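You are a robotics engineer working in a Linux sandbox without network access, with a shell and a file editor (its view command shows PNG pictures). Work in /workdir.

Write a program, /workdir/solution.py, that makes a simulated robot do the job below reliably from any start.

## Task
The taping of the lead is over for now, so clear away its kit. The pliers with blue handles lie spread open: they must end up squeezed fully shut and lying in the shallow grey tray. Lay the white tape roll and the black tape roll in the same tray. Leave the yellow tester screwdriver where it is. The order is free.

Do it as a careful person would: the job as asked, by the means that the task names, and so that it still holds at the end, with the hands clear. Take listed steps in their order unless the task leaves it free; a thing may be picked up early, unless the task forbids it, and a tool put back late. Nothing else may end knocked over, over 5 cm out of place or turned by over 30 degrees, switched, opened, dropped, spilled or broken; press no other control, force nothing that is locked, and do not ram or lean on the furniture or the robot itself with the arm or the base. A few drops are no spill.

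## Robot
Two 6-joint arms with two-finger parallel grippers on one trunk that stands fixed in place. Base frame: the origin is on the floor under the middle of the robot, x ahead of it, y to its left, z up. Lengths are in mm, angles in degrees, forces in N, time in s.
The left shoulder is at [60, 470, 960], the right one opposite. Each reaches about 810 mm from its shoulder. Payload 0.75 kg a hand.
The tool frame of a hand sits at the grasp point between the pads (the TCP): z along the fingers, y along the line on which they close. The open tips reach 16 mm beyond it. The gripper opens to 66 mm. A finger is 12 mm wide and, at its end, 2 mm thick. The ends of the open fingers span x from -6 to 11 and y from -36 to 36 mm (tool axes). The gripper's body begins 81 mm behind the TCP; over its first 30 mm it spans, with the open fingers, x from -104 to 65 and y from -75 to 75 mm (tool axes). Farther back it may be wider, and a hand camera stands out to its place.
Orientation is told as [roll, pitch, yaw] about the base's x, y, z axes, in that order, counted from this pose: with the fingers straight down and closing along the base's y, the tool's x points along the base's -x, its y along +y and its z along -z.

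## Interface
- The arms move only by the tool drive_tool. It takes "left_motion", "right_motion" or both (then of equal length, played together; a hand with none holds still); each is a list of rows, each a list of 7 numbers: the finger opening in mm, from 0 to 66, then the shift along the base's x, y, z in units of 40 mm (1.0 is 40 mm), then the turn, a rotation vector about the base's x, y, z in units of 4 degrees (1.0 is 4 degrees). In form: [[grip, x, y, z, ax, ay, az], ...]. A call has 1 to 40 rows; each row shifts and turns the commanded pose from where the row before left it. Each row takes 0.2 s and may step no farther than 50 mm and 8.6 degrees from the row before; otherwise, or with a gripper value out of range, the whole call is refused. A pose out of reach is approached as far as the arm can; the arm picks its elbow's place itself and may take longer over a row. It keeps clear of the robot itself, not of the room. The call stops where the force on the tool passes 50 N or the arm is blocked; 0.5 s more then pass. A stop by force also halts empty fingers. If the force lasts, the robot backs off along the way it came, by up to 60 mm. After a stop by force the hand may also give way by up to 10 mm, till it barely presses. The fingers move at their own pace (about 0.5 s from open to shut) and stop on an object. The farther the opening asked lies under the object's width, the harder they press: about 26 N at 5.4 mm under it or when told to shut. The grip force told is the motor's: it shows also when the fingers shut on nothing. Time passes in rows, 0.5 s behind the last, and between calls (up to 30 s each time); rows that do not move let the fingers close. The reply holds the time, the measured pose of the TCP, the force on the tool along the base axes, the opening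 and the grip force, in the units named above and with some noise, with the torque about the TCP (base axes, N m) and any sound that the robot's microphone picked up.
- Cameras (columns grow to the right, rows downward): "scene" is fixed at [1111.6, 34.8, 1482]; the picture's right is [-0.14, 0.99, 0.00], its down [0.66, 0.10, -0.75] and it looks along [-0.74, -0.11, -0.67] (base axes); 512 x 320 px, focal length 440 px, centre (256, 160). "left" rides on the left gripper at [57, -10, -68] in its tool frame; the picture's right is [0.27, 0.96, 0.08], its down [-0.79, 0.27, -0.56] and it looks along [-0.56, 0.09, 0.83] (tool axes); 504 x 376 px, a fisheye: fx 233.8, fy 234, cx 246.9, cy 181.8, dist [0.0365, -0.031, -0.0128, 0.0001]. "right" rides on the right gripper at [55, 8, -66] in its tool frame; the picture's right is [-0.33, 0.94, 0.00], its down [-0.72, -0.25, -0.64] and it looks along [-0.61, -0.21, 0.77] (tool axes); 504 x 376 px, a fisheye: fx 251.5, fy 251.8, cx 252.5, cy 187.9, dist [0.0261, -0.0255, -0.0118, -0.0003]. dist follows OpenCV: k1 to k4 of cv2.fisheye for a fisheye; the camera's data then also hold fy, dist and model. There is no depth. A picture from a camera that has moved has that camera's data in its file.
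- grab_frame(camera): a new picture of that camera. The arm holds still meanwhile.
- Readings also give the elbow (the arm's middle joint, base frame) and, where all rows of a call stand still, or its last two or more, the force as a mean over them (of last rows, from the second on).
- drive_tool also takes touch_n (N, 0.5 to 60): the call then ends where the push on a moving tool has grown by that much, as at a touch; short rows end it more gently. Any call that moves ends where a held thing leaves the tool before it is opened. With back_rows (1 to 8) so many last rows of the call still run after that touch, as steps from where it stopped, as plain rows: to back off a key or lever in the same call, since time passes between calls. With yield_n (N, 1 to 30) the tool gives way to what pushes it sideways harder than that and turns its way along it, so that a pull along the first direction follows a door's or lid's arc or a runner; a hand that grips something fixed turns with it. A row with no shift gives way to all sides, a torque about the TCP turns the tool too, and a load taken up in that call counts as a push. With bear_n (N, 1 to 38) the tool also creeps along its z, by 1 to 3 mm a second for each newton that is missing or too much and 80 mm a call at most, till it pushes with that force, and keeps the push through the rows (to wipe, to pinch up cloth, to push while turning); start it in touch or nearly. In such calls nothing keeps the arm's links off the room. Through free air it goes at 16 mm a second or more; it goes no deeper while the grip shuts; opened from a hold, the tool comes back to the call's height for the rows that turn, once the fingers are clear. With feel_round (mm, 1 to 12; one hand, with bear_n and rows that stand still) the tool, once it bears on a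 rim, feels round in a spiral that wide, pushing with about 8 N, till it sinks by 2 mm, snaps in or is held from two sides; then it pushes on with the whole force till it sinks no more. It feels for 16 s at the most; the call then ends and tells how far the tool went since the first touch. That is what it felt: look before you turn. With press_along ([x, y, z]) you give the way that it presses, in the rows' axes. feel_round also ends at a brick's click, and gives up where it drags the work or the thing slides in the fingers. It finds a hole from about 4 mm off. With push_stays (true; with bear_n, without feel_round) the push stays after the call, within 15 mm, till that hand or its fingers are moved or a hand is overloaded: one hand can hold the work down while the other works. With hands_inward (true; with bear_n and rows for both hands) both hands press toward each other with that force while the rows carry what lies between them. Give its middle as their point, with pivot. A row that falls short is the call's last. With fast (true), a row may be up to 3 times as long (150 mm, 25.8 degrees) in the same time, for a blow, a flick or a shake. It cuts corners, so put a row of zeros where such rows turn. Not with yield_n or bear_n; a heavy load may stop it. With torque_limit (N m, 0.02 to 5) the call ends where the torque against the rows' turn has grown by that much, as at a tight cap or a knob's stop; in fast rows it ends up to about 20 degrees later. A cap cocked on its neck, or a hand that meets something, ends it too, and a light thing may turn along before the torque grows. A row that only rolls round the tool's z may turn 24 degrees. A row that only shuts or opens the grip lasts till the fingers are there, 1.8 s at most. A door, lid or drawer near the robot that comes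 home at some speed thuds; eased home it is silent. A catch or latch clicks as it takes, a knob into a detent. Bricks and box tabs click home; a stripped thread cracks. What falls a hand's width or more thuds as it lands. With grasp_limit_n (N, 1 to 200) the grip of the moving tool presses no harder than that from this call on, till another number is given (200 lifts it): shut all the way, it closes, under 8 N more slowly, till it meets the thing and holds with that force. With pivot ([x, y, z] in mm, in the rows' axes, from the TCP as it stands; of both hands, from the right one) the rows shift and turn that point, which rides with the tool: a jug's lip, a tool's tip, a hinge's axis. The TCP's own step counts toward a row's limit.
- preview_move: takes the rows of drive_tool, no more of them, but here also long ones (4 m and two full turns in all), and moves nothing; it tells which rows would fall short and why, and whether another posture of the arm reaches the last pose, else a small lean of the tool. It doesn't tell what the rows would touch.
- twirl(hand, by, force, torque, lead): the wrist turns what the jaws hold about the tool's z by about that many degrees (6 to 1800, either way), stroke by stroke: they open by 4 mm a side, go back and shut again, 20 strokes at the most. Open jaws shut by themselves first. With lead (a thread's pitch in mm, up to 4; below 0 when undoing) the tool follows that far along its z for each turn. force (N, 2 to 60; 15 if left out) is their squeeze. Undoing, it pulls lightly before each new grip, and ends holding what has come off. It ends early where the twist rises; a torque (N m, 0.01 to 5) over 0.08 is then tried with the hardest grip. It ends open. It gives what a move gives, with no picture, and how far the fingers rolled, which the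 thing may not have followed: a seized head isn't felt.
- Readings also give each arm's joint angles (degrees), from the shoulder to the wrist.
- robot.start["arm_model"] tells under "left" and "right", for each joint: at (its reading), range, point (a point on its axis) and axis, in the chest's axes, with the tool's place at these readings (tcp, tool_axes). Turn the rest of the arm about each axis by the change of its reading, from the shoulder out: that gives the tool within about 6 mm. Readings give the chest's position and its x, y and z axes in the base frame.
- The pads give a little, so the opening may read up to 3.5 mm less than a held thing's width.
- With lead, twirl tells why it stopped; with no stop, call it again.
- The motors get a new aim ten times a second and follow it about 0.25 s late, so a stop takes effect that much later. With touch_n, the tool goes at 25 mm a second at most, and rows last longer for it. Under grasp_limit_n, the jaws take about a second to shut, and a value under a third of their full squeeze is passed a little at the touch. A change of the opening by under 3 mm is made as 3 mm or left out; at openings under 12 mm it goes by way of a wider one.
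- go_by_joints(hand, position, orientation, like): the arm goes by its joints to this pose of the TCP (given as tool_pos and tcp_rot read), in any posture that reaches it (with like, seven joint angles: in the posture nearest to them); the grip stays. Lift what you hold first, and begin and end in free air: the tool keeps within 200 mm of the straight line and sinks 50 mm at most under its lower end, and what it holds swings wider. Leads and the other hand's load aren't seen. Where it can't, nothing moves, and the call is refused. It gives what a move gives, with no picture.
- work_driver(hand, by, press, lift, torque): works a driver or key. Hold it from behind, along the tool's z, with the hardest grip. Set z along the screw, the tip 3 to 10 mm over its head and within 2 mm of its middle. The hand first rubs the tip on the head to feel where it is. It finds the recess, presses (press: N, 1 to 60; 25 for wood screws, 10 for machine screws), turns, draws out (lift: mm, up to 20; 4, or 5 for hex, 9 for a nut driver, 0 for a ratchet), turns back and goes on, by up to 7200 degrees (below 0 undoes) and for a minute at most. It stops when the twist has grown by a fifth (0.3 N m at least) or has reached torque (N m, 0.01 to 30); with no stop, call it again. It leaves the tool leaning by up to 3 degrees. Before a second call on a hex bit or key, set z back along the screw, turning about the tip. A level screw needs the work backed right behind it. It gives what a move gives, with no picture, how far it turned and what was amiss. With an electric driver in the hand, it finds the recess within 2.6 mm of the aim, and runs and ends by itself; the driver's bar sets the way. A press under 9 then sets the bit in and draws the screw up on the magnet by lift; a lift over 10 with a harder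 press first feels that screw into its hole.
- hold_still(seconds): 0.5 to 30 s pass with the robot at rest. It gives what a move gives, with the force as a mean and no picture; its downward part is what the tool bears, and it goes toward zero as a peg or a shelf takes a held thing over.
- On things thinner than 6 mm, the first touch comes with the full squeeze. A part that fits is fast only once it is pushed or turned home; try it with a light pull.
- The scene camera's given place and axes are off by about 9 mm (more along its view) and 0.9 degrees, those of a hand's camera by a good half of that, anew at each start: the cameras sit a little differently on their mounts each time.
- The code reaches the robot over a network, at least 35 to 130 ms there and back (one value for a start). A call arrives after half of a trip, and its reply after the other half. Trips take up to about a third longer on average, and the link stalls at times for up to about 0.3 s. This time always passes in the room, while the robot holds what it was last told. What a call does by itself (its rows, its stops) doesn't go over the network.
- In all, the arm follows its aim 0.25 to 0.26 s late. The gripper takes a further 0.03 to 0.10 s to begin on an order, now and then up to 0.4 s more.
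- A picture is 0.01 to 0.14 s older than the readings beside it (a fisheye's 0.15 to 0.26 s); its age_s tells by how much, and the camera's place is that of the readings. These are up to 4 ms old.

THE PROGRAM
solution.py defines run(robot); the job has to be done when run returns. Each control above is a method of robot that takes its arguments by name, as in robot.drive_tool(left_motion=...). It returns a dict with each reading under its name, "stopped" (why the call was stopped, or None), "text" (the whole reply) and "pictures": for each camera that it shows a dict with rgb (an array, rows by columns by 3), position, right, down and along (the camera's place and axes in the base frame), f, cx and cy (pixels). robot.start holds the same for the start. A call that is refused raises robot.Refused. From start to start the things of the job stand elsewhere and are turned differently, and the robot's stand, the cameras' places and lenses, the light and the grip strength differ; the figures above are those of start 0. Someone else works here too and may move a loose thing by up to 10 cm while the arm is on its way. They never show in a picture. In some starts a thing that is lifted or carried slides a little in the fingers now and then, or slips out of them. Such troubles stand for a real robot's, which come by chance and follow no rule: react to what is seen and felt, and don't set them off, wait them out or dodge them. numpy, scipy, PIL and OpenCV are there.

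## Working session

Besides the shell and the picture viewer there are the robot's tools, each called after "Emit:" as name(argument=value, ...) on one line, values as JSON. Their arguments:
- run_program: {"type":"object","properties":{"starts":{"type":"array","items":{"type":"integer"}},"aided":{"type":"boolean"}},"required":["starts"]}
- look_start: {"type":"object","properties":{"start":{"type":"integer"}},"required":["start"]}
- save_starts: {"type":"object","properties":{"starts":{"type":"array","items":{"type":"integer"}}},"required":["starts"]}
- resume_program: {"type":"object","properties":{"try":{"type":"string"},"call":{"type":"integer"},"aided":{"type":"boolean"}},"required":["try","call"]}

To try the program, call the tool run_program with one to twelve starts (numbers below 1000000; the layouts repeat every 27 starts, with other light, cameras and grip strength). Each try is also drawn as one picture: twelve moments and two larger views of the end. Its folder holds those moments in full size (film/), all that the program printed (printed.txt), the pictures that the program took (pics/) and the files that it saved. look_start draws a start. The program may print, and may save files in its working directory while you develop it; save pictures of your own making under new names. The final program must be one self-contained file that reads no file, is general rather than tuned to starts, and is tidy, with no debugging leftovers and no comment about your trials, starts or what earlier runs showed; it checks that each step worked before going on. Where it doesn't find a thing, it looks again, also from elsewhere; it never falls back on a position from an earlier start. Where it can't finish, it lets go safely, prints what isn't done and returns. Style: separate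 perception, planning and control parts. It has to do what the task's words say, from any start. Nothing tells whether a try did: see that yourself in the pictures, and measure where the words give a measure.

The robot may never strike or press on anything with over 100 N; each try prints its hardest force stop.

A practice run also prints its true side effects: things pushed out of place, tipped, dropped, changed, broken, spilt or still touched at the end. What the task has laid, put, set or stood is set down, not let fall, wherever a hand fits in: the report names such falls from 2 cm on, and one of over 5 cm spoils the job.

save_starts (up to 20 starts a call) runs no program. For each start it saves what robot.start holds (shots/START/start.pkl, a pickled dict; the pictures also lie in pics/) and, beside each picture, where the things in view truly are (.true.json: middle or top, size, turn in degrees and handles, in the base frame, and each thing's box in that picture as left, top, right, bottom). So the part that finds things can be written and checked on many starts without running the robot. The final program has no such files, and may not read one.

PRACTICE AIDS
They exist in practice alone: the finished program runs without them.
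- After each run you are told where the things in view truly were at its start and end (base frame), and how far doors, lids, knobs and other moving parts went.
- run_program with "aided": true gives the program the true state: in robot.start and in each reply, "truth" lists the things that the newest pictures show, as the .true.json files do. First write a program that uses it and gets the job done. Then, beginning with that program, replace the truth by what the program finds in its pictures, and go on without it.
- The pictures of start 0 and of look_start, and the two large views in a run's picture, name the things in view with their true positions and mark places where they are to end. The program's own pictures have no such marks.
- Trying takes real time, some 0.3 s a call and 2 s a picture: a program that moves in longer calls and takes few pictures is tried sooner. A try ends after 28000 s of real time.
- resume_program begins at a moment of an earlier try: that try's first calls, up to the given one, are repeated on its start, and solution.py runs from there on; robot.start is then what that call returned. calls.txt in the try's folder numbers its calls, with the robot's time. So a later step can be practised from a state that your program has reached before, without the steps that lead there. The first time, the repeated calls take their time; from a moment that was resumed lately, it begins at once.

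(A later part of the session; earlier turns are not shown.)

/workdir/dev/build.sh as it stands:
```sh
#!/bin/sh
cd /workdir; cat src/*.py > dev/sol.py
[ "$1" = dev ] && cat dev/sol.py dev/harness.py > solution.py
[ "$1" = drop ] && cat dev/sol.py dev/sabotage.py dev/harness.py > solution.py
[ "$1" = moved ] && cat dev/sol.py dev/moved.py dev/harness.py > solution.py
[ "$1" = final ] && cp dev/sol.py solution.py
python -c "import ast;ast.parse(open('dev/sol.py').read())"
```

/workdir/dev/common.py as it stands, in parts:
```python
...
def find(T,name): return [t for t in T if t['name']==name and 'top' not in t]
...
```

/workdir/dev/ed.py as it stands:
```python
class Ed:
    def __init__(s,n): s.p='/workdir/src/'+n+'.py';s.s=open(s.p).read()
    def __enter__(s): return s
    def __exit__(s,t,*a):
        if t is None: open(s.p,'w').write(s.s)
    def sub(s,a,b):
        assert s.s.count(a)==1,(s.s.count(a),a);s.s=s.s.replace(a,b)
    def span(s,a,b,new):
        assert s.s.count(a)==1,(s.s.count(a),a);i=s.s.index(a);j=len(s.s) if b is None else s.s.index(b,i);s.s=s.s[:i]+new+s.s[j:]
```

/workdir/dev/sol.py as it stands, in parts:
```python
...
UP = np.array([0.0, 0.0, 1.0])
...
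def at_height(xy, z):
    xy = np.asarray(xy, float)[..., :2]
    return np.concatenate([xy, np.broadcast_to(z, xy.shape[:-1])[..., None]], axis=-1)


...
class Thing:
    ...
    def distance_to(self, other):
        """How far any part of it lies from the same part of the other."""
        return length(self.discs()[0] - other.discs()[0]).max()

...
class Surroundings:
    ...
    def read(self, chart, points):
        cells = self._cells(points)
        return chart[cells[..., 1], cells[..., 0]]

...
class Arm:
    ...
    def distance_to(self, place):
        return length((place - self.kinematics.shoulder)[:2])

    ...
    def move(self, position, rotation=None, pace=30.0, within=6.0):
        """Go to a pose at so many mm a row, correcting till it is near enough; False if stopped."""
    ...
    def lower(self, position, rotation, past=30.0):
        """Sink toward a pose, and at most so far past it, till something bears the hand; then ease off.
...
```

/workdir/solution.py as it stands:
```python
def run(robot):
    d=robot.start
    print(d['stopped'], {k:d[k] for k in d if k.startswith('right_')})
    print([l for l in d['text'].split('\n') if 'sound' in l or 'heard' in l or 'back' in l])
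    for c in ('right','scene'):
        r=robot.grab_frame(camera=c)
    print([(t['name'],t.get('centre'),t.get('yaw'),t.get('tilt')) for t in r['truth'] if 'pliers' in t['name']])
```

Emit:
resume_program(try="028_start329011", call=31, aided=true)

```text
start 329011: the program ran to its end; ended at 50 s after 2 calls; force stops 0; side effects: none; picture: runs/030_start329011/film.png
truly, at the start (base frame, mm): pliers handle middle [339.0, -298.0, 704.0], turned to 25.0 degrees (shut 0.0, open 32.0); combination pliers middle [296.0, -311.0, 704.0], turned -78.0 degrees; bench tray top [378.0, 77.0, 700.0], turned -107.0 degrees; insulating tape roll middle [353.0, 252.0, 705.0], turned -136.0 degrees; insulating tape roll middle [387.0, 324.0, 705.0], turned -86.0 degrees; bench tray middle [378.0, 77.0, 708.0], turned -107.0 degrees; light bulb middle [609.0, 187.0, 723.0], turned -130.0 degrees; hand lamp holder middle [650.0, 146.0, 716.0], turned -130.0 degrees
truly, at the end (base frame, mm): pliers handle middle [339.0, -298.0, 704.0], turned to 25.0 degrees (shut 0.0, open 32.0); combination pliers middle [296.0, -311.0, 704.0], turned -78.0 degrees; bench tray top [378.0, 77.0, 700.0], turned -107.0 degrees; insulating tape roll middle [353.0, 252.0, 705.0], turned -136.0 degrees; insulating tape roll middle [387.0, 324.0, 705.0], turned -86.0 degrees; battery tester slider middle [399.0, 644.0, 721.0], slid to 0.0 (shut 0.0, open 12.0); bench tray middle [378.0, 77.0, 708.0], turned -107.0 degrees; battery tester middle [427.0, 674.0, 709.0], turned -97.0 degrees
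truly, parts that move: pliers handle turns from 0 (shut) to 32 (open) degrees: 25 at the start, 25 to 25 on the way, 25 at the end; battery tester slider slides from 0 (shut) to 12 (open) mm: 0 at the start, 0 to 0 on the way, 0 at the end
None {'right_tool_pos': [251.8, -271.7, 712.3], 'right_tcp_rot': [0.6, 8.4, 22.8], 'right_wrist_force': [3.4, -5.2, 10.8], 'right_mean force': [4.64, -2.49, 11.35], 'right_moment': [-0.31, 0.18, 0.17], 'right_width': 0.0, 'right_grasp_force': 16.6, 'right_joint angles': [43.4, 29.5, 0.0, 130.5, 7.6, 28.0, 13.7], 'right_elbow': [205.3, -333.1, 1191.9]}
[]
[('pliers handle', [339.0, -298.0, 704.0], None, None), ('combination pliers', [296.0, -311.0, 704.0], -78.0, 0)]
```

Emit:
resume_program(try="028_start329011", call=32, aided=true)

```text
start 329011: the program ran to its end; ended at 52 s after 2 calls; force stops 1, the hardest at 50 N; side effects: none; picture: runs/031_start329011/film.png
truly, at the start (base frame, mm): pliers handle middle [339.0, -298.0, 704.0], turned to 25.0 degrees (shut 0.0, open 32.0); combination pliers middle [296.0, -311.0, 704.0], turned -78.0 degrees; bench tray top [378.0, 77.0, 700.0], turned -107.0 degrees; insulating tape roll middle [353.0, 252.0, 705.0], turned -136.0 degrees; insulating tape roll middle [387.0, 324.0, 705.0], turned -86.0 degrees; bench tray middle [378.0, 77.0, 708.0], turned -107.0 degrees; light bulb middle [609.0, 187.0, 723.0], turned -130.0 degrees; hand lamp holder middle [650.0, 146.0, 716.0], turned -130.0 degrees
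truly, at the end (base frame, mm): pliers handle middle [339.0, -298.0, 704.0], turned to 25.0 degrees (shut 0.0, open 32.0); combination pliers middle [296.0, -311.0, 704.0], turned -78.0 degrees; bench tray top [378.0, 77.0, 700.0], turned -107.0 degrees; insulating tape roll middle [353.0, 252.0, 705.0], turned -136.0 degrees; insulating tape roll middle [387.0, 324.0, 705.0], turned -86.0 degrees; battery tester slider middle [399.0, 644.0, 721.0], slid to 0.0 (shut 0.0, open 12.0); bench tray middle [378.0, 77.0, 708.0], turned -107.0 degrees; battery tester middle [427.0, 674.0, 709.0], turned -97.0 degrees; bulb holder switch middle [588.0, 548.0, 759.0], turned to -22.0 degrees (shut -22.0, open 22.0)
truly, parts that move: pliers handle turns from 0 (shut) to 32 (open) degrees: 25 at the start, 25 to 25 on the way, 25 at the end; battery tester slider slides from 0 (shut) to 12 (open) mm: 0 at the start, 0 to 0 on the way, 0 at the end; bulb holder switch turns from -22 (shut) to 22 (open) degrees: -22 at the start, -22 to -22 on the way, -22 at the end
stopped in row 11 (right hand): the force on the tool passed its limit at 50 N (the readings are from after the stop); the commanded pose is now the measured one {'right_tool_pos': [253.4, -272.0, 712.2], 'right_tcp_rot': [-1.1, 11.5, 10.7], 'right_wrist_force': [4.8, 1.7, 2.1], 'right_moment': [-0.22, 0.38, -0.13], 'right_width': 0.0, 'right_grasp_force': 0.0, 'right_joint angles': [42.1, 30.6, 0.0, 128.3, 9.5, 31.9, 22.8], 'right_elbow': [211.2, -333.1, 1187.9]}
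[]
[('pliers handle', [339.0, -298.0, 704.0], None, None), ('combination pliers', [296.0, -311.0, 704.0], -78.0, 0)]
```

```bash
cd /workdir && ls runs/030_start329011/pics runs/031_start329011/pics; python - <<'E'
import cv2,glob,numpy as np
a=[cv2.imread(f) for f in ['runs/028_start329011/pics/018_right.png','runs/028_start329011/pics/023_right.png']]
b=[cv2.imread(sorted(glob.glob(f'runs/{r}_start329011/pics/*right.png'))[-1]) for r in ('030','031')]
c=[cv2.resize(cv2.imread(sorted(glob.glob(f'runs/{r}_start329011/pics/*scene.png'))[-1])[60:154,150:276],(504,376),interpolation=cv2.INTER_CUBIC) for r in ('030','031')]
im=np.vstack([np.hstack(x) for x in (a,b,c)])
cv2.imwrite('dev/out/stuck.png',(255*(im/255.)**0.7).astype(np.uint8))
E
```

```text
runs/030_start329011/pics:
040_right.json
040_right.png
041_scene.json
041_scene.png

runs/031_start329011/pics:
042_right.json
042_right.png
043_scene.json
043_scene.png
```

View /workdir/dev/out/stuck.png

```text
The path /workdir/dev/out/stuck.png does not exist. Please provide a valid path.
```

View /workdir/dev/out/stuck.png

```text
The path /workdir/dev/out/stuck.png does not exist. Please provide a valid path.
```

```bash
cd /workdir && ls -d dev/out out; ls dev/out out 2>/dev/null | head
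```

```text
out
out:
a.png
b.png
c.png
clut.png
f.png
h.png
held.png
plans.png
rows.pklls: cannot access 'dev/out': No such file or directory
```

```bash
cd /workdir && python - <<'E'
import cv2,glob,numpy as np
a=[cv2.imread(f) for f in ['runs/028_start329011/pics/018_right.png','runs/028_start329011/pics/023_right.png']]
b=[cv2.imread(sorted(glob.glob(f'runs/{r}_start329011/pics/*right.png'))[-1]) for r in ('030','031')]
c=[cv2.resize(cv2.imread(sorted(glob.glob(f'runs/{r}_start329011/pics/*scene.png'))[-1])[60:154,150:276],(504,376),interpolation=cv2.INTER_CUBIC) for r in ('030','031')]
im=np.vstack([np.hstack(x) for x in (a,b,c)])
print(cv2.imwrite('out/stuck.png',(255*(im/255.)**0.7).astype(np.uint8)))
E
```

```text
True
```

View /workdir/out/stuck.png

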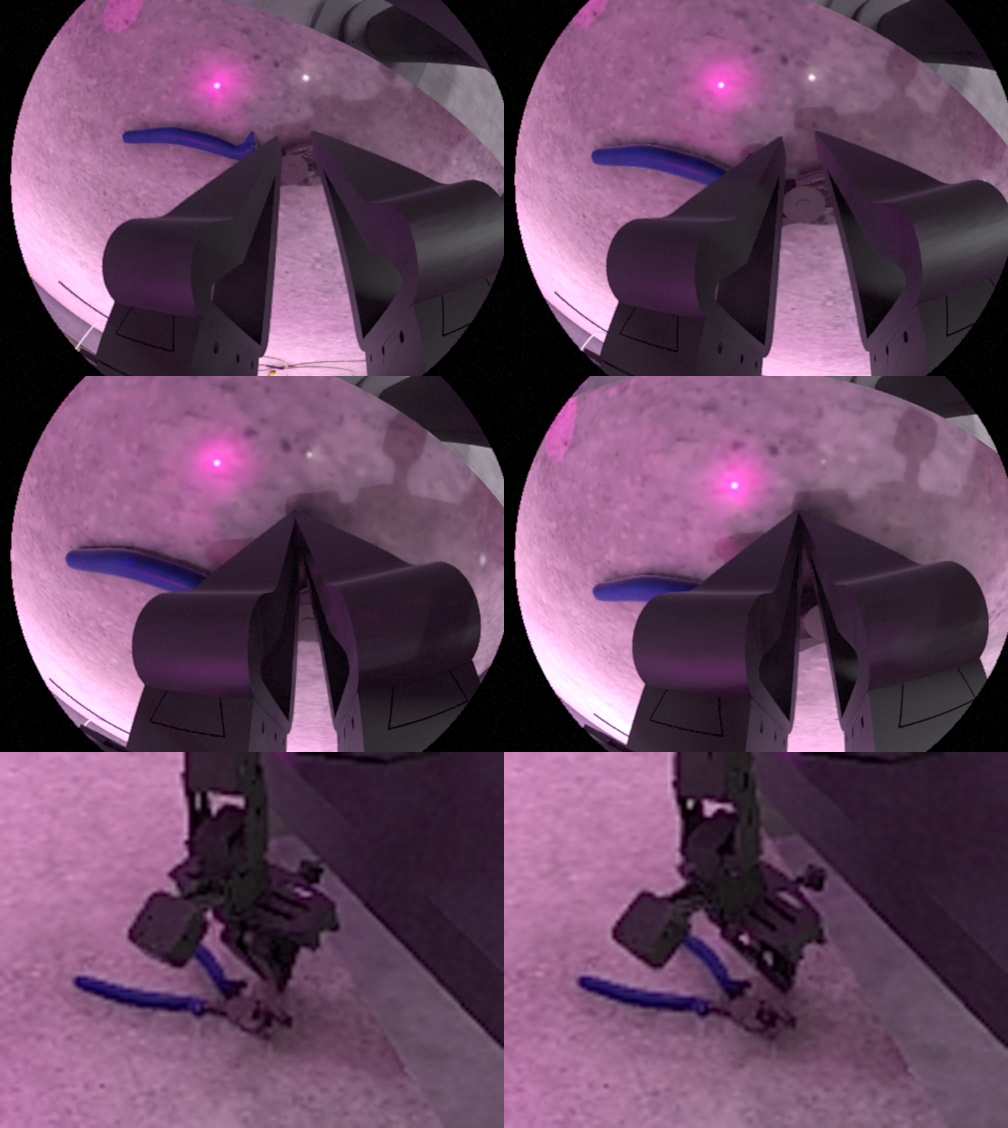

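```bash
cd /workdir && grep -l "choose_transfer.*slide>" runs/02[0-9]*/log.txt runs/01[5-9]*/log.txt | while read f; do python - "$f" <<'E'
import sys,re
L=open(sys.argv[1]).read().split('\n')
for i,l in enumerate(L):
    if 'choose_transfer' in l and 'slide>' in l:
        print(sys.argv[1][5:-8],re.sub(r' +',' ',l[l.find('<plan'):])[:120])
        j=next((k for k in range(i,len(L)) if ' lower ' in L[k]),None)
        if j is None: continue
        for l in [x for x in L[j:j+12] if '      .' in x][:3]: print('    ',re.sub(r' +',' ',l)[:100])
E
done 2>&1 | head -90
```

```text
020_start35 <plan 9.2 left <hold [-50.3 -43.5 17.8] [-60. 0. -25.]> py59 <pliers [665.2 475.2 762. ] y14.3 l[0. 0.] s1.075 25.3 sc1.
      45.0 . l 3 [709.5, 374.6, 780.7] [-1.6, -24.3, -0.9] [-27.8, 4.2, 3.7] 0.0 
      51.8 . l 31 [629.6, 417.1, 783.3] [-2.5, -26.1, -45.2] [8.4, -0.3, -6.0] 0.0 
      52.6 . l 1 [630.1, 417.2, 783.2] [-2.1, -26.1, -45.5] [4.8, 1.4, 4.3] 0.0 
020_start69 <plan 9.8 left <hold [-48.5 -42.2 17.7] [-90. 0. -30.]> py76 <pliers [634.9 383.2 760.3] y30.8 l[0. 0.] s1.055 24.8 sc1.
      42.4 . l 3 [707.1, 298.2, 778.7] [1.9, -30.7, -17.8] [-0.8, 0.2, 3.8] 0.0 
      49.4 . l 32 [615.0, 319.3, 778.8] [1.2, -29.8, -63.6] [18.5, -2.6, -7.7] 0.0 
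      50.1 . l 1 [614.8, 319.2, 778.7] [1.1, -29.7, -63.4] [8.1, 2.0, 4.6] 0.0 
020_start96 <plan 9.9 left <hold [-48.7 -42.2 17.7] [-90. 0. -30.]> py76 <pliers [635.5 383.2 757.9] y30.7 l[0. 0.] s1.058 24.9 sc1.
      46.0 . l 3 [709.8, 302.4, 778.7] [1.9, -30.4, -17.2] [20.3, -5.2, 3.9] 0.0 
      53.0 . l 32 [619.1, 318.6, 781.9] [0.4, -29.3, -63.5] [8.6, -2.0, -6.6] 0.0 
      53.8 . l 1 [622.4, 318.6, 782.2] [1.4, -29.8, -63.9] [4.9, -0.4, 4.2] 0.0 
020_start96 <plan 10.9 left <hold [-47.9 -43.1 17.8] [-90. 0. -25.]> py36 <pliers [631. 399.5 760.4] y0.8 l[0. 0.] s1.041 14.5 sc1.1
      90.1 . l 3 [636.3, 303.4, 779.1] [2.2, -24.8, -58.3] [10.0, -2.6, 1.4] 0.0 
      95.8 . l 25 [586.8, 353.8, 783.6] [0.8, -24.0, -93.5] [5.6, -0.2, -6.5] 0.0 
      96.6 . l 1 [589.0, 353.7, 783.9] [1.5, -24.2, -93.7] [3.6, 0.3, 3.8] 0.0 
021_start15 <plan 9.8 left <hold [-48.8 -42.3 17.7] [-90. 0. -30.]> py76 <pliers [633.8 383.3 760.2] y30.6 l[0. 0.] s1.060 24.7 sc1.
      46.1 . l 3 [706.5, 292.3, 778.6] [2.8, -30.0, -18.4] [-8.3, 0.0, 1.2] 0.0 
      53.1 . l 32 [608.0, 312.6, 779.1] [0.7, -28.5, -64.6] [20.1, -4.2, -8.0] 0.0 
      54.0 . l 1 [607.6, 312.6, 778.6] [0.7, -28.6, -64.6] [14.6, -1.7, 5.5] 0.0 
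021_start20 <plan 3.6 right <hold [-42. 0. 16.] [-0. 0. 0.]> py10 <pliers [ 510.4 -325.1 710.9] y10.2 l[0. 0.] s0.968 0.0 sc1.10> sl
      41.6 . r 3 [458.2, -324.5, 730.1] [-0.5, 0.2, 13.2] [-2.1, -0.5, 3.9] 27.1 
      43.2 . r 5 [465.5, -336.2, 730.8] [-0.6, 0.5, 12.5] [-15.2, -4.4, 3.8] 27.1 
      44.0 . r 1 [468.3, -335.5, 730.5] [-0.5, 0.3, 12.4] [-14.2, -3.9, 6.6] 27.1 
021_start42 <plan 9.7 left <hold [-48.7 -42.3 17.7] [-90. 0. -30.]> py76 <pliers [634. 383.5 758.9] y30.7 l[0. 0.] s1.059 24.5 sc1.1
      43.2 . l 3 [707.7, 299.2, 778.8] [2.3, -30.6, -18.3] [12.9, -3.3, 3.9] 0.0 
      50.2 . l 32 [615.0, 318.3, 781.6] [0.7, -30.0, -64.3] [12.8, -3.0, -7.3] 0.0 
      51.0 . l 1 [614.8, 317.6, 779.8] [0.9, -30.1, -64.1] [10.5, -1.2, 3.6] 0.0 
021_start62 <plan 9.1 left <hold [-50.3 -43.5 17.8] [-60. 0. -25.]> py60 <pliers [665. 475.1 760.9] y14.8 l[0. 0.] s1.074 25.3 sc1.1
      47.5 . l 3 [709.0, 373.2, 779.7] [-1.0, -25.0, -1.4] [5.2, -0.9, 1.3] 0.0 
      54.2 . l 31 [630.4, 416.0, 786.3] [-1.7, -26.6, -45.5] [21.7, -0.2, -7.4] 0.0 
      55.0 . l 1 [630.1, 416.1, 784.6] [-1.3, -26.6, -45.6] [11.5, 1.4, 4.3] 0.0 
021_start8 <plan 9.3 left <hold [-50.5 -43.5 17.8] [-60. 0. -25.]> py60 <pliers [665.3 475.7 759.7] y14.6 l[0. 0.] s1.079 25.2 sc1.
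      42.6 . l 3 [709.1, 375.4, 779.7] [-1.6, -24.1, -0.8] [-28.7, 4.6, 4.4] 0.0 
      49.3 . l 31 [630.1, 418.4, 782.5] [-3.1, -25.9, -45.2] [12.1, -1.3, -6.9] 0.0 
      50.1 . l 1 [630.2, 418.4, 782.3] [-2.9, -26.0, -45.4] [8.0, 0.9, 8.3] 0.0 
021_start96 <plan 9.8 left <hold [-48.6 -42.2 17.7] [-90. 0. -30.]> py76 <pliers [634.7 383.7 759.2] y30.5 l[0. 0.] s1.056 24.9 sc1.
      46.3 . l 3 [707.8, 302.8, 778.9] [2.1, -30.2, -18.1] [-14.6, 3.2, 2.6] 0.0 
      53.3 . l 32 [619.1, 319.6, 784.1] [0.4, -29.7, -64.1] [8.3, -2.1, -6.9] 0.0 
      54.1 . l 1 [620.1, 320.4, 783.8] [0.8, -29.7, -64.3] [1.8, 0.8, 5.4] 0.0 
022_start57 <plan 7.9 right <hold [-52. -41.1 15.4] [120. 0. 15.]> py-102 <pliers [ 380.5 -428.6 854. ] y-137.2 l[0. 0.] s1.081 -0.2
      179.7 . r 3 [318.2, -348.7, 870.7] [2.8, 13.9, 18.3] [-0.8, -0.3, 4.0] 0.0 
      185.1 . r 24 [382.8, -359.5, 871.1] [2.4, 16.3, -15.9] [-26.4, -3.0, 10.9] 0.0 
      185.9 . r 1 [383.3, -359.6, 871.0] [2.6, 16.6, -16.2] [-28.0, -2.9, 16.7] 0.0 
023_start57 <plan 6.3 right <hold [-49.6 -41.1 15.6] [90. 0. 10.]> py259 <pliers [ 377.9 -432.1 854.3] y224.0 l[0. 0.] s1.078 24.8 s
      60.9 . r 3 [340.9, -414.8, 870.4] [-1.4, -22.7, -99.7] [0.0, 1.2, 6.0] 42.6 
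      63.0 . r 5 [339.5, -415.0, 897.8] [-1.7, -22.7, -99.5] [0.6, -1.5, -13.9] 42.6 
      64.2 . r 3 [341.1, -414.4, 907.8] [-1.8, -22.7, -99.3] [0.3, -0.6, -13.7] 42.6 
026_start47 <plan 3.6 right <hold [-41.8 0. 16. ] [-0. 0. 0.]> py10 <pliers [ 510.4 -324.8 713.3] y10.2 l[0. 0.] s0.963 0.0 sc1.10> 
      42.3 . r 3 [458.1, -319.2, 730.4] [-1.0, -0.5, 13.5] [-5.1, -1.6, 2.5] 27.3 
      43.9 . r 5 [467.8, -329.9, 730.8] [-1.0, -0.4, 13.4] [-17.1, -5.1, 4.6] 27.1 
      44.7 . r 1 [468.9, -330.2, 730.4] [-1.1, -0.5, 13.0] [-16.8, -5.2, 8.4] 27.1 
029_start183014 <plan 9.6 left <hold [-48.9 -46.1 17.8] [-60. 0. -25.]> py59 <pliers [665.2 475.7 761.1] y14.3 l[0. 0.] s1.078 25.2 sc1.
      43.7 . l 3 [712.1, 372.7, 779.6] [-1.4, -24.4, -0.8] [9.1, -1.9, 1.6] 0.0 
      50.4 . l 31 [629.3, 415.1, 784.5] [-2.2, -26.1, -45.9] [21.7, -0.1, -7.4] 0.0 
      51.2 . l 1 [628.5, 413.6, 783.9] [-2.1, -26.0, -46.0] [5.6, 0.9, 3.4] 0.0 
029_start621003 <plan 6.0 right <hold [-49.5 -42.5 16. ] [90. 0. 0.]> py259 <pliers [ 377. -431.1 855.2] y223.8 l[0. 0.] s1.077 24.7 sc1
      65.3 . r 3 [342.2, -417.1, 870.7] [-1.2, -22.4, -100.4] [1.9, 0.3, 2.5] 42.6 
      67.4 . r 5 [340.6, -417.3, 898.2] [-1.8, -22.3, -100.2] [1.7, 1.1, -12.5] 42.6 
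      68.6 . r 3 [342.0, -417.8, 908.5] [-1.2, -22.6, -100.4] [0.8, -1.1, -13.8] 42.6 
017_start42 <plan 11.0 left <hold [-46.8 3.8 14.7] [40. 0. 25.]> py75 <pliers [655.2 370.1 757. ] y405.5 l[0. 0.] s1.069 24.5 sc1.10
      47.4 . l 3 [661.1, 309.4, 775.9] [-2.2, 26.4, 108.9] [14.7, -2.7, 3.3] 29.3 
      51.9 . l 19 [619.1, 331.4, 776.1] [-2.6, 25.8, 81.8] [28.5, -5.0, -7.4] 29.1 
      52.6 . l 1 [619.3, 331.6, 776.1] [-2.6, 25.8, 81.9] [12.6, -3.4, 1.6] 29.1 
017_start47 <plan 0.9 right <hold [-43.7 0. 16. ] [-0. 0. 0.]> py10 <pliers [ 494.2 -341. 714.2] y10.2 l[0. 0.] s0.962 25.4 sc1.10> 
      45.3 . r 3 [455.7, -320.7, 730.4] [-1.2, -0.5, 13.8] [4.7, 2.6, 3.6] 27.1 
      47.1 . r 6 [449.4, -345.2, 731.1] [-1.1, -0.3, 13.2] [15.9, 6.1, -10.6] 27.1 
      48.0 . r 1 [451.3, -346.7, 731.1] [-1.1, -0.7, 13.0] [-5.0, -0.4, 4.5] 27.1 
017_start69 <plan 11.1 left <hold [-46.5 3.8 14.7] [40. 0. 25.]> py76 <pliers [654.3 370.2 759.1] y405.5 l[0. 0.] s1.062 24.8 sc1.10
      46.9 . l 9 [659.9, 317.1, 873.9] [-1.9, 25.2, 108.6] [-2.3, 0.7, -9.1] 55.9 
      53.5 . l 30 [583.1, 340.4, 994.0] [0.2, -13.0, -18.6] [25.9, -5.1, 4.5] 66.0 
      56.0 . l 7 [625.3, 391.8, 933.3] [0.7, -11.0, -11.4] [-14.6, 1.7, -1.2] 66.0 
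017_start69 <plan 14.7 left <hold [-46.2 3.8 14.7] [40. 0. 25.]> py78 <pliers [654.9 353.3 760. ] y422.7 l[0. 0.] s1.057 24.7 sc1.10
      79.5 . l 3 [666.0, 310.8, 780.9] [-2.6, 25.5, 109.8] [6.7, -0.8, 4.0] 29.5 
      81.8 . l 9 [634.2, 314.9, 780.9] [-2.3, 25.1, 99.3] [25.0, -5.2, -6.4] 29.5 
      82.6 . l 1 [633.6, 314.9, 780.5] [-2.5, 25.2, 99.1] [9.6, -1.6, 5.4] 29.5 
017_start74 <plan 0.9 right <hold [-44.1 0. 16. ] [-0. 0. 0.]> py10 <pliers [ 495.5 -340.4 713.8] y10.2 l[0. 0.] s0.970 25.2 sc1.10>
      42.0 . r 3 [456.8, -324.1, 730.5] [-0.7, -0.7, 12.7] [-1.3, -0.6, -0.4] 26.9 
      43.7 . r 6 [452.4, -350.1, 731.1] [-0.6, -0.3, 12.5] [15.2, 6.1, -13.0] 26.9 
      44.5 . r 1 [452.7, -350.3, 730.3] [-0.6, -0.8, 12.4] [6.2, 2.4, 1.6] 26.9 
017_start96 <plan 11.5 left <hold [-46.3 3.8 14.7] [40. 0. 25.]> py76 <pliers [653.8 369.8 758.4] y405.6 l[0. 0.] s1.059 24.8 sc1.09
      50.2 . l 3 [661.3, 314.2, 780.4] [-3.1, 25.7, 108.1] [12.4, -1.3, 3.8] 29.6 
      54.8 . l 20 [620.8, 339.0, 781.0] [-3.4, 24.5, 80.6] [14.1, -2.3, -9.2] 29.6 
      55.6 . l 1 [620.6, 339.4, 781.0] [-3.4, 24.5, 80.5] [-18.4, -0.1, 2.5] 29.6 
018_start42 <plan 22.3 left <hold [-51.5 0.6 17.7] [-40. 0. -20.]> py76 <pliers [670. 402.3 758.9] y375.7 l[0. 0.] s1.059 0.0 sc1.10
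      42.9 . l 3 [660.9, 307.2, 778.0] [1.2, -19.6, 32.0] [-16.3, 6.1, 3.5] 29.6 
      46.5 . l 15 [621.4, 385.4, 778.6] [1.2, -18.9, 11.5] [22.0, -7.2, -6.4] 29.4 
      47.2 . l 1 [621.3, 385.7, 778.3] [1.1, -19.5, 11.7] [15.4, -4.5, 6.6] 29.4 
019_start47 <plan 0.6 right <hold [-43.9 0. 16. ] [-0. 0. 0.]> py10 <pliers [ 510.8 -324.5 713.3] y10.2 l[0. 0.] s0.966 0.0 sc1.10> 
      43.3 . r 3 [454.6, -318.5, 730.2] [-0.6, -0.5, 12.2] [7.8, 4.4, 2.8] 27.1 
```

```bash
cd /workdir/dev && python - <<'E'
from ed import Ed
with Ed('g_job') as e:
    e.sub('''        arm.move(position + 2.0 * UP, rotation, pace=10.0, within=10.0)
        arm.lower(position - 8.0 * UP, rotation)
''','''        if arm.distance_to(position) > arm.distance_to(arm.position):
            arm.move(arm.position + 3.0 * UP, within=1.2)       # tips that rub on the bench jam on their way outward
        if arm.move(at_height(position, arm.position[2] + 2.0), rotation, pace=10.0, within=10.0):
            arm.lower(position - 8.0 * UP, rotation)
''')
E
cd .. && dev/build.sh dev && echo "SLIDE_COST=-2.0" >> solution.py
```

```text
(no output)
```

View /workdir/runs/028_start621003/film.png

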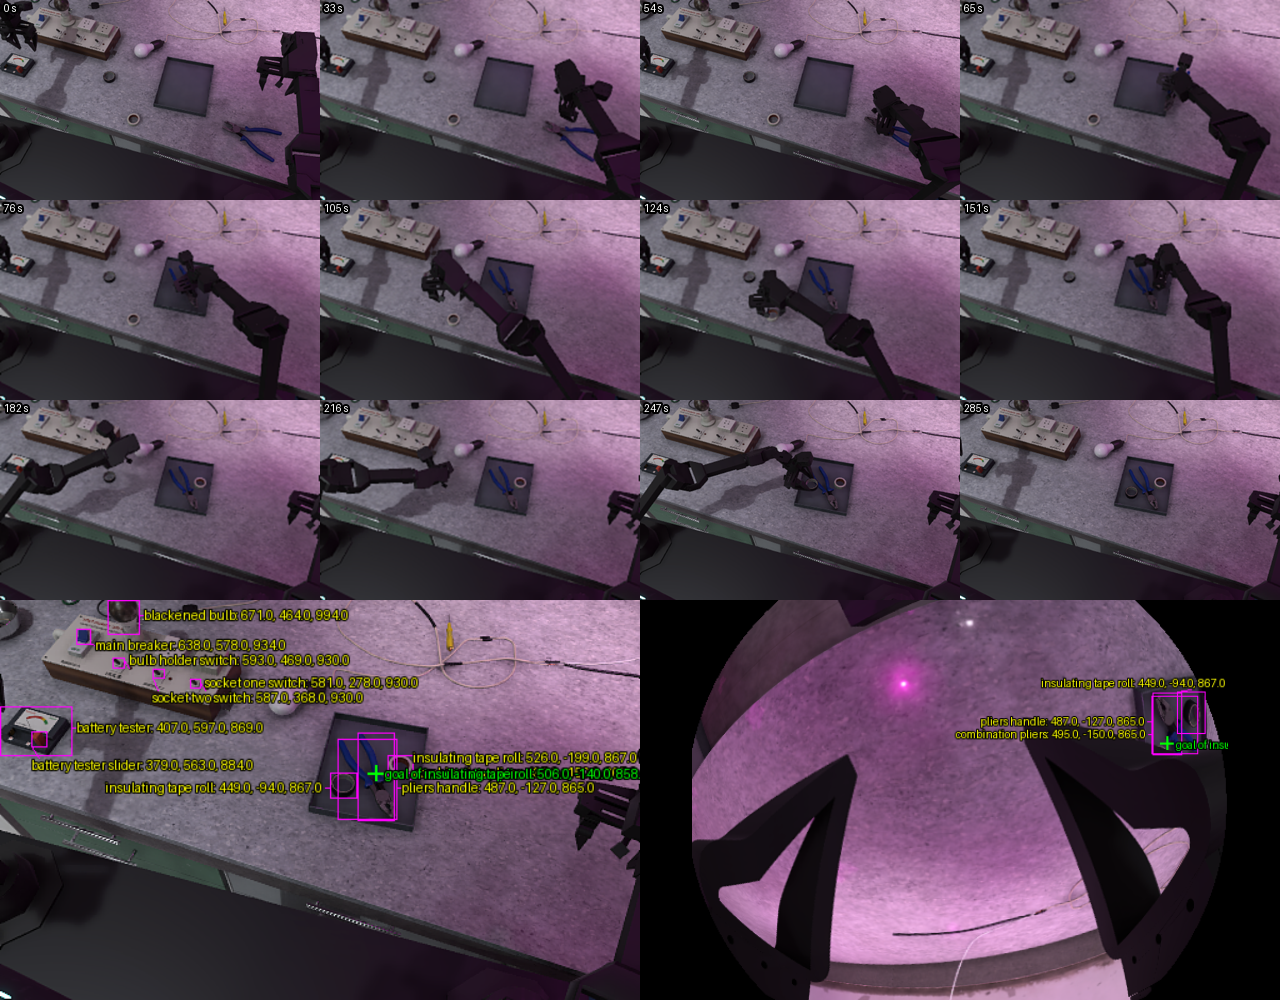

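Emit:
run_program(starts=[329011,621003,57,43,47,69], aided=true)

```text
start 329011: the program ran to its end; ended at 328 s after 243 calls; force stops 1, the hardest at 50 N; side effects: none; picture: runs/032_start329011/film.png
truly, at the start (base frame, mm): pliers handle middle [339.0, -298.0, 704.0], turned to 25.0 degrees (shut 0.0, open 32.0); combination pliers middle [296.0, -311.0, 704.0], turned -78.0 degrees; bench tray top [378.0, 77.0, 700.0], turned -107.0 degrees; insulating tape roll middle [353.0, 252.0, 705.0], turned -136.0 degrees; insulating tape roll middle [387.0, 324.0, 705.0], turned -86.0 degrees; bench tray middle [378.0, 77.0, 708.0], turned -107.0 degrees; light bulb middle [609.0, 187.0, 723.0], turned -130.0 degrees; hand lamp holder middle [650.0, 146.0, 716.0], turned -130.0 degrees
truly, at the end (base frame, mm): pliers handle middle [370.0, 68.0, 707.0], turned to 0.0 degrees (shut 0.0, open 32.0); combination pliers middle [367.0, 47.0, 707.0], turned 12.0 degrees; bench tray top [380.0, 73.0, 700.0], turned -107.0 degrees; insulating tape roll middle [314.0, 88.0, 708.0], turned 136.0 degrees; insulating tape roll middle [355.0, 128.0, 708.0], turned -158.0 degrees
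truly, parts that move: pliers handle turns from 0 (shut) to 32 (open) degrees: 25 at the start, -0 to 25 on the way, 0 at the end; socket one switch turns from -22 (shut) to 22 (open) degrees: -22 at the start, -22 to -22 on the way, -22 at the end; socket two switch turns from -22 (shut) to 22 (open) degrees: -22 at the start, -22 to -22 on the way, -22 at the end; bulb holder switch turns from -22 (shut) to 22 (open) degrees: -22 at the start, -22 to -22 on the way, -22 at the end; battery tester slider slides from 0 (shut) to 12 (open) mm: 0 at the start, 0 to 0 on the way, 0 at the end; main breaker turns from -32 (shut) to 32 (open) degrees: 32 at the start, 32 to 32 on the way, 32 at the end
right arm: stopped in row 1 (right hand): the force on the tool passed its limit at 50 N (the readings are from after the stop); the commanded pose is now the measured one
The shut pliers and both rolls lie in the tray.
t 327.8 looks 41

start 621003: the program ran to its end; ended at 361 s after 264 calls; force stops 0; side effects: none; picture: runs/032_start621003/film.png
truly, at the start (base frame, mm): pliers handle middle [369.0, -440.0, 862.0], turned to 25.0 degrees (shut 0.0, open 32.0); combination pliers middle [322.0, -424.0, 862.0], turned -113.0 degrees; bench tray top [502.0, -140.0, 858.0], turned -88.0 degrees; insulating tape roll middle [288.0, 18.0, 863.0], turned -128.0 degrees; insulating tape roll middle [457.0, 184.0, 863.0], turned 29.0 degrees; battery tester slider middle [379.0, 563.0, 884.0], slid to 0.0 (shut 0.0, open 13.0); battery tester middle [407.0, 597.0, 869.0], turned -93.0 degrees; bulb holder switch middle [593.0, 469.0, 930.0], turned to -22.0 degrees (shut -22.0, open 22.0); socket two switch middle [587.0, 368.0, 930.0],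 turned to -22.0 degrees (shut -22.0, open 22.0); blackened bulb middle [671.0, 464.0, 994.0], turned -93.0 degrees; socket one switch middle [581.0, 278.0, 930.0], turned to -22.0 degrees (shut -22.0, open 22.0); main breaker middle [638.0, 578.0, 934.0], turned to 32.0 degrees (shut -32.0, open 32.0); bench tray middle [502.0, -140.0, 866.0], turned -88.0 degrees; top tool chest drawer middle [538.0, 488.0, 657.0], slid to 0.0 (shut 0.0, open 484.0)
truly, at the end (base frame, mm): pliers handle middle [491.0, -125.0, 865.0], turned to 0.0 degrees (shut 0.0, open 32.0); combination pliers middle [499.0, -148.0, 865.0], turned 37.0 degrees; bench tray top [508.0, -139.0, 858.0], turned -87.0 degrees; insulating tape roll middle [534.0, -197.0, 867.0], turned -55.0 degrees; insulating tape roll middle [454.0, -92.0, 867.0], turned -114.0 degrees; battery tester slider middle [379.0, 563.0, 884.0], slid to 0.0 (shut 0.0, open 13.0); battery tester middle [407.0, 597.0, 869.0], turned -93.0 degrees; bulb holder switch middle [593.0, 469.0, 930.0], turned to -22.0 degrees (shut -22.0, open 22.0); socket two switch middle [587.0, 368.0, 930.0], turned to -22.0 degrees (shut -22.0, open 22.0); blackened bulb middle [671.0, 464.0, 994.0], turned -93.0 degrees; main breaker middle [638.0, 578.0, 934.0], turned to 32.0 degrees (shut -32.0, open 32.0); socket one switch middle [581.0, 278.0, 930.0], turned to -22.0 degrees (shut -22.0, open 22.0)
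truly, parts that move: pliers handle turns from 0 (shut) to 32 (open) degrees: 25 at the start, -0 to 25 on the way, 0 at the end; battery tester slider slides from 0 (shut) to 13 (open) mm: 0 at the start, 0 to 0 on the way, 0 at the end; bulb holder switch turns from -22 (shut) to 22 (open) degrees: -22 at the start, -22 to -22 on the way, -22 at the end; socket two switch turns from -22 (shut) to 22 (open) degrees: -22 at the start, -22 to -22 on the way, -22 at the end; socket one switch turns from -22 (shut) to 22 (open) degrees: -22 at the start, -22 to -22 on the way, -22 at the end; main breaker turns from -32 (shut) to 32 (open) degrees: 32 at the start, 32 to 32 on the way, 32 at the end; top tool chest drawer slides from 0 (shut) to 484 (open) mm: 0 at the start, 0 to 0 on the way, 0 at the end; top parts chest drawer slides from 0 (shut) to 484 (open) mm: 0 at the start, 0 to 0 on the way, 0 at the end
pliers: no longer where it was seen
The shut pliers and both rolls lie in the tray.
t 361.1 looks 46

start 57: the program ran to its end; ended at 576 s after 371 calls; force stops 1, the hardest at 63 N; side effects: none; picture: runs/032_start57/film.png
truly, at the start (base frame, mm): pliers handle middle [369.0, -440.0, 862.0], turned to 25.0 degrees (shut 0.0, open 32.0); combination pliers middle [322.0, -424.0, 862.0], turned -114.0 degrees; bench tray top [502.0, -140.0, 858.0], turned -88.0 degrees; insulating tape roll middle [288.0, 18.0, 863.0], turned -128.0 degrees; insulating tape roll middle [457.0, 184.0, 863.0], turned 29.0 degrees; battery tester slider middle [379.0, 563.0, 884.0], slid to 0.0 (shut 0.0, open 13.0); battery tester middle [407.0, 597.0, 869.0], turned -94.0 degrees; bulb holder switch middle [593.0, 469.0, 930.0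], turned to -22.0 degrees (shut -22.0, open 22.0); socket two switch middle [587.0, 368.0, 930.0], turned to -22.0 degrees (shut -22.0, open 22.0); blackened bulb middle [671.0, 464.0, 994.0], turned -94.0 degrees; main breaker middle [639.0, 578.0, 934.0], turned to 32.0 degrees (shut -32.0, open 32.0); socket one switch middle [581.0, 278.0, 930.0], turned to -22.0 degrees (shut -22.0, open 22.0); bench tray middle [502.0, -140.0, 866.0], turned -88.0 degrees
truly, at the end (base frame, mm): pliers handle middle [346.0, -462.0, 862.0], turned to 0.6 degrees (shut 0.0, open 32.0); combination pliers middle [333.0, -440.0, 862.0], turned -132.0 degrees; bench tray top [504.0, -143.0, 858.0], turned -88.0 degrees; insulating tape roll middle [502.0, -171.0, 867.0], turned -116.0 degrees; insulating tape roll middle [456.0, -100.0, 867.0], turned -105.0 degrees; socket one switch middle [581.0, 278.0, 930.0], turned to -22.0 degrees (shut -22.0, open 22.0)
truly, parts that move: pliers handle turns from 0 (shut) to 32 (open) degrees: 25 at the start, -0 to 25 on the way, 0.6 at the end; battery tester slider slides from 0 (shut) to 13 (open) mm: 0 at the start, 0 to 0 on the way, 0 at the end; bulb holder switch turns from -22 (shut) to 22 (open) degrees: -22 at the start, -22 to -22 on the way, -22 at the end; socket two switch turns from -22 (shut) to 22 (open) degrees: -22 at the start, -22 to -22 on the way, -22 at the end; main breaker turns from -32 (shut) to 32 (open) degrees: 32 at the start, 32 to 32 on the way, 32 at the end; socket one switch turns from -22 (shut) to 22 (open) degrees: -22 at the start, -22 to -22 on the way, -22 at the end; top parts chest drawer slides from 0 (shut) to 484 (open) mm: 0 at the start, 0 to 0 on the way, 0 at the end
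pliers: no longer where it was seen
right arm: stopped in row 1 (right hand): the force on the tool passed its limit at 63 N (the readings are from after the stop); the commanded pose is now the measured one
pliers: no longer where it was seen
black roll: no longer where it was seen
Not done: pliers
t 576.4 looks 63

start 43: the program ran to its end; ended at 442 s after 317 calls; force stops 0; side effects: none; picture: runs/032_start43/film.png
truly, at the start (base frame, mm): pliers handle middle [339.0, -298.0, 704.0], turned to 25.0 degrees (shut 0.0, open 32.0); combination pliers middle [296.0, -311.0, 704.0], turned -78.0 degrees; bench tray top [378.0, 77.0, 700.0], turned -107.0 degrees; insulating tape roll middle [353.0, 252.0, 705.0], turned -136.0 degrees; insulating tape roll middle [387.0, 324.0, 705.0], turned -86.0 degrees; bench tray middle [378.0, 77.0, 708.0], turned -107.0 degrees; light bulb middle [609.0, 187.0, 723.0], turned -130.0 degrees; hand lamp holder middle [650.0, 146.0, 716.0], turned -130.0 degrees
truly, at the end (base frame, mm): pliers handle middle [373.0, 87.0, 707.0], turned to 0.0 degrees (shut 0.0, open 32.0); combination pliers middle [373.0, 65.0, 707.0], turned 18.0 degrees; bench tray top [378.0, 77.0, 700.0], turned -107.0 degrees; insulating tape roll middle [335.0, 128.0, 708.0], turned -104.0 degrees; insulating tape roll middle [417.0, 13.0, 708.0], turned -93.0 degrees; socket one switch middle [568.0, 376.0, 759.0], turned to -22.0 degrees (shut -22.0, open 22.0)
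truly, parts that move: pliers handle turns from 0 (shut) to 32 (open) degrees: 25 at the start, -0 to 25.3 on the way, 0 at the end; socket one switch turns from -22 (shut) to 22 (open) degrees: -22 at the start, -22 to -22 on the way, -22 at the end; socket two switch turns from -22 (shut) to 22 (open) degrees: -22 at the start, -22 to -22 on the way, -22 at the end; bulb holder switch turns from -22 (shut) to 22 (open) degrees: -22 at the start, -22 to -22 on the way, -22 at the end; bare copper core turns from 0 (shut) to 360 (open) degrees: -0 at the start, -0 to -0 on the way, -0 at the end; battery tester slider slides from 0 (shut) to 12 (open) mm: 0 at the start, 0 to 0 on the way, 0 at the end; main breaker turns from -32 (shut) to 32 (open) degrees: 32 at the start, 32 to 32 on the way, 32 at the end
pliers: no longer where it was seen
pliers: no longer where it was seen
The shut pliers and both rolls lie in the tray.
t 441.7 looks 57

start 47: the program ran to its end; ended at 292 s after 214 calls; force stops 0; side effects: none; picture: runs/032_start47/film.png
truly, at the start (base frame, mm): pliers handle middle [509.0, -286.0, 721.0], turned to 25.0 degrees (shut 0.0, open 32.0); combination pliers middle [510.0, -331.0, 721.0], turned -2.0 degrees; bench tray top [413.0, -157.0, 717.0], turned -100.0 degrees; insulating tape roll middle [276.0, 8.0, 722.0], turned 61.0 degrees; insulating tape roll middle [450.0, 166.0, 722.0], turned -4.0 degrees; bench tray middle [413.0, -157.0, 725.0], turned -100.0 degrees; light bulb middle [591.0, 56.0, 740.0], turned -126.0 degrees; hand lamp holder middle [634.0, 18.0, 733.0], turned -126.0 degrees; socket two switch middle [540.0, 322.0, 777.0], turned to -22.0 degrees (shut -22.0, open 22.0)
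truly, at the end (base frame, mm): pliers handle middle [406.0, -146.0, 724.0], turned to 0.0 degrees (shut 0.0, open 32.0); combination pliers middle [407.0, -168.0, 724.0], turned 23.0 degrees; bench tray top [414.0, -157.0, 717.0], turned -100.0 degrees; insulating tape roll middle [454.0, -211.0, 725.0], turned -45.0 degrees; insulating tape roll middle [379.0, -106.0, 725.0], turned -123.0 degrees
truly, parts that move: pliers handle turns from 0 (shut) to 32 (open) degrees: 25 at the start, -0 to 25 on the way, 0 at the end; socket two switch turns from -22 (shut) to 22 (open) degrees: -22 at the start, -22 to -22 on the way, -22 at the end; battery tester slider slides from 0 (shut) to 12 (open) mm: 0 at the start, 0 to 0 on the way, 0 at the end; main breaker turns from -32 (shut) to 32 (open) degrees: 32 at the start, 32 to 32 on the way, 32 at the end; socket one switch turns from -22 (shut) to 22 (open) degrees: -22 at the start, -22 to -22 on the way, -22 at the end; bulb holder switch turns from -22 (shut) to 22 (open) degrees: -22 at the start, -22 to -22 on the way, -22 at the end
The shut pliers and both rolls lie in the tray.
t 292.1 looks 38

start 69: the program ran to its end; ended at 252 s after 204 calls; force stops 0; side effects: none; picture: runs/032_start69/film.png
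truly, at the start (base frame, mm): pliers handle middle [651.0, 379.0, 767.0], turned to 25.0 degrees (shut 0.0, open 32.0); combination pliers middle [696.0, 361.0, 768.0], turned 63.0 degrees; bench tray top [551.0, 563.0, 763.0], turned -57.0 degrees; insulating tape roll middle [399.0, 647.0, 769.0], turned 137.0 degrees; insulating tape roll middle [491.0, 815.0, 769.0], turned 152.0 degrees; bench tray middle [551.0, 563.0, 771.0], turned -57.0 degrees
truly, at the end (base frame, mm): pliers handle middle [547.0, 575.0, 770.0], turned to 0.0 degrees (shut 0.0, open 32.0); combination pliers middle [536.0, 553.0, 771.0], turned -6.0 degrees; bench tray top [551.0, 564.0, 763.0], turned -57.0 degrees; insulating tape roll middle [508.0, 491.0, 772.0], turned 80.0 degrees; insulating tape roll middle [588.0, 636.0, 772.0], turned 160.0 degrees; bench tray middle [551.0, 564.0, 771.0], turned -57.0 degrees
truly, parts that move: pliers handle turns from 0 (shut) to 32 (open) degrees: 25 at the start, -0 to 25 on the way, 0 at the end; top parts chest drawer slides from 0 (shut) to 474 (open) mm: 0 at the start, 0 to 0 on the way, 0 at the end; socket one switch turns from -22 (shut) to 22 (open) degrees: -22 at the start, -22 to -22 on the way, -22 at the end; second parts chest drawer slides from 0 (shut) to 474 (open) mm: 0 at the start, 0 to 0 on the way, 0 at the end; socket two switch turns from -22 (shut) to 22 (open) degrees: -22 at the start, -22 to -22 on the way, -22 at the end; bulb holder switch turns from -22 (shut) to 22 (open) degrees: -22 at the start, -22 to -22 on the way, -22 at the end; top tool chest drawer slides from 0 (shut) to 474 (open) mm: 0 at the start, 0 to 0 on the way, 0 at the end; third parts chest drawer slides from 0 (shut) to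 474 (open) mm: 0 at the start, 0 to 0 on the way, 0 at the end
The shut pliers and both rolls lie in the tray.
t 252.2 looks 34
```

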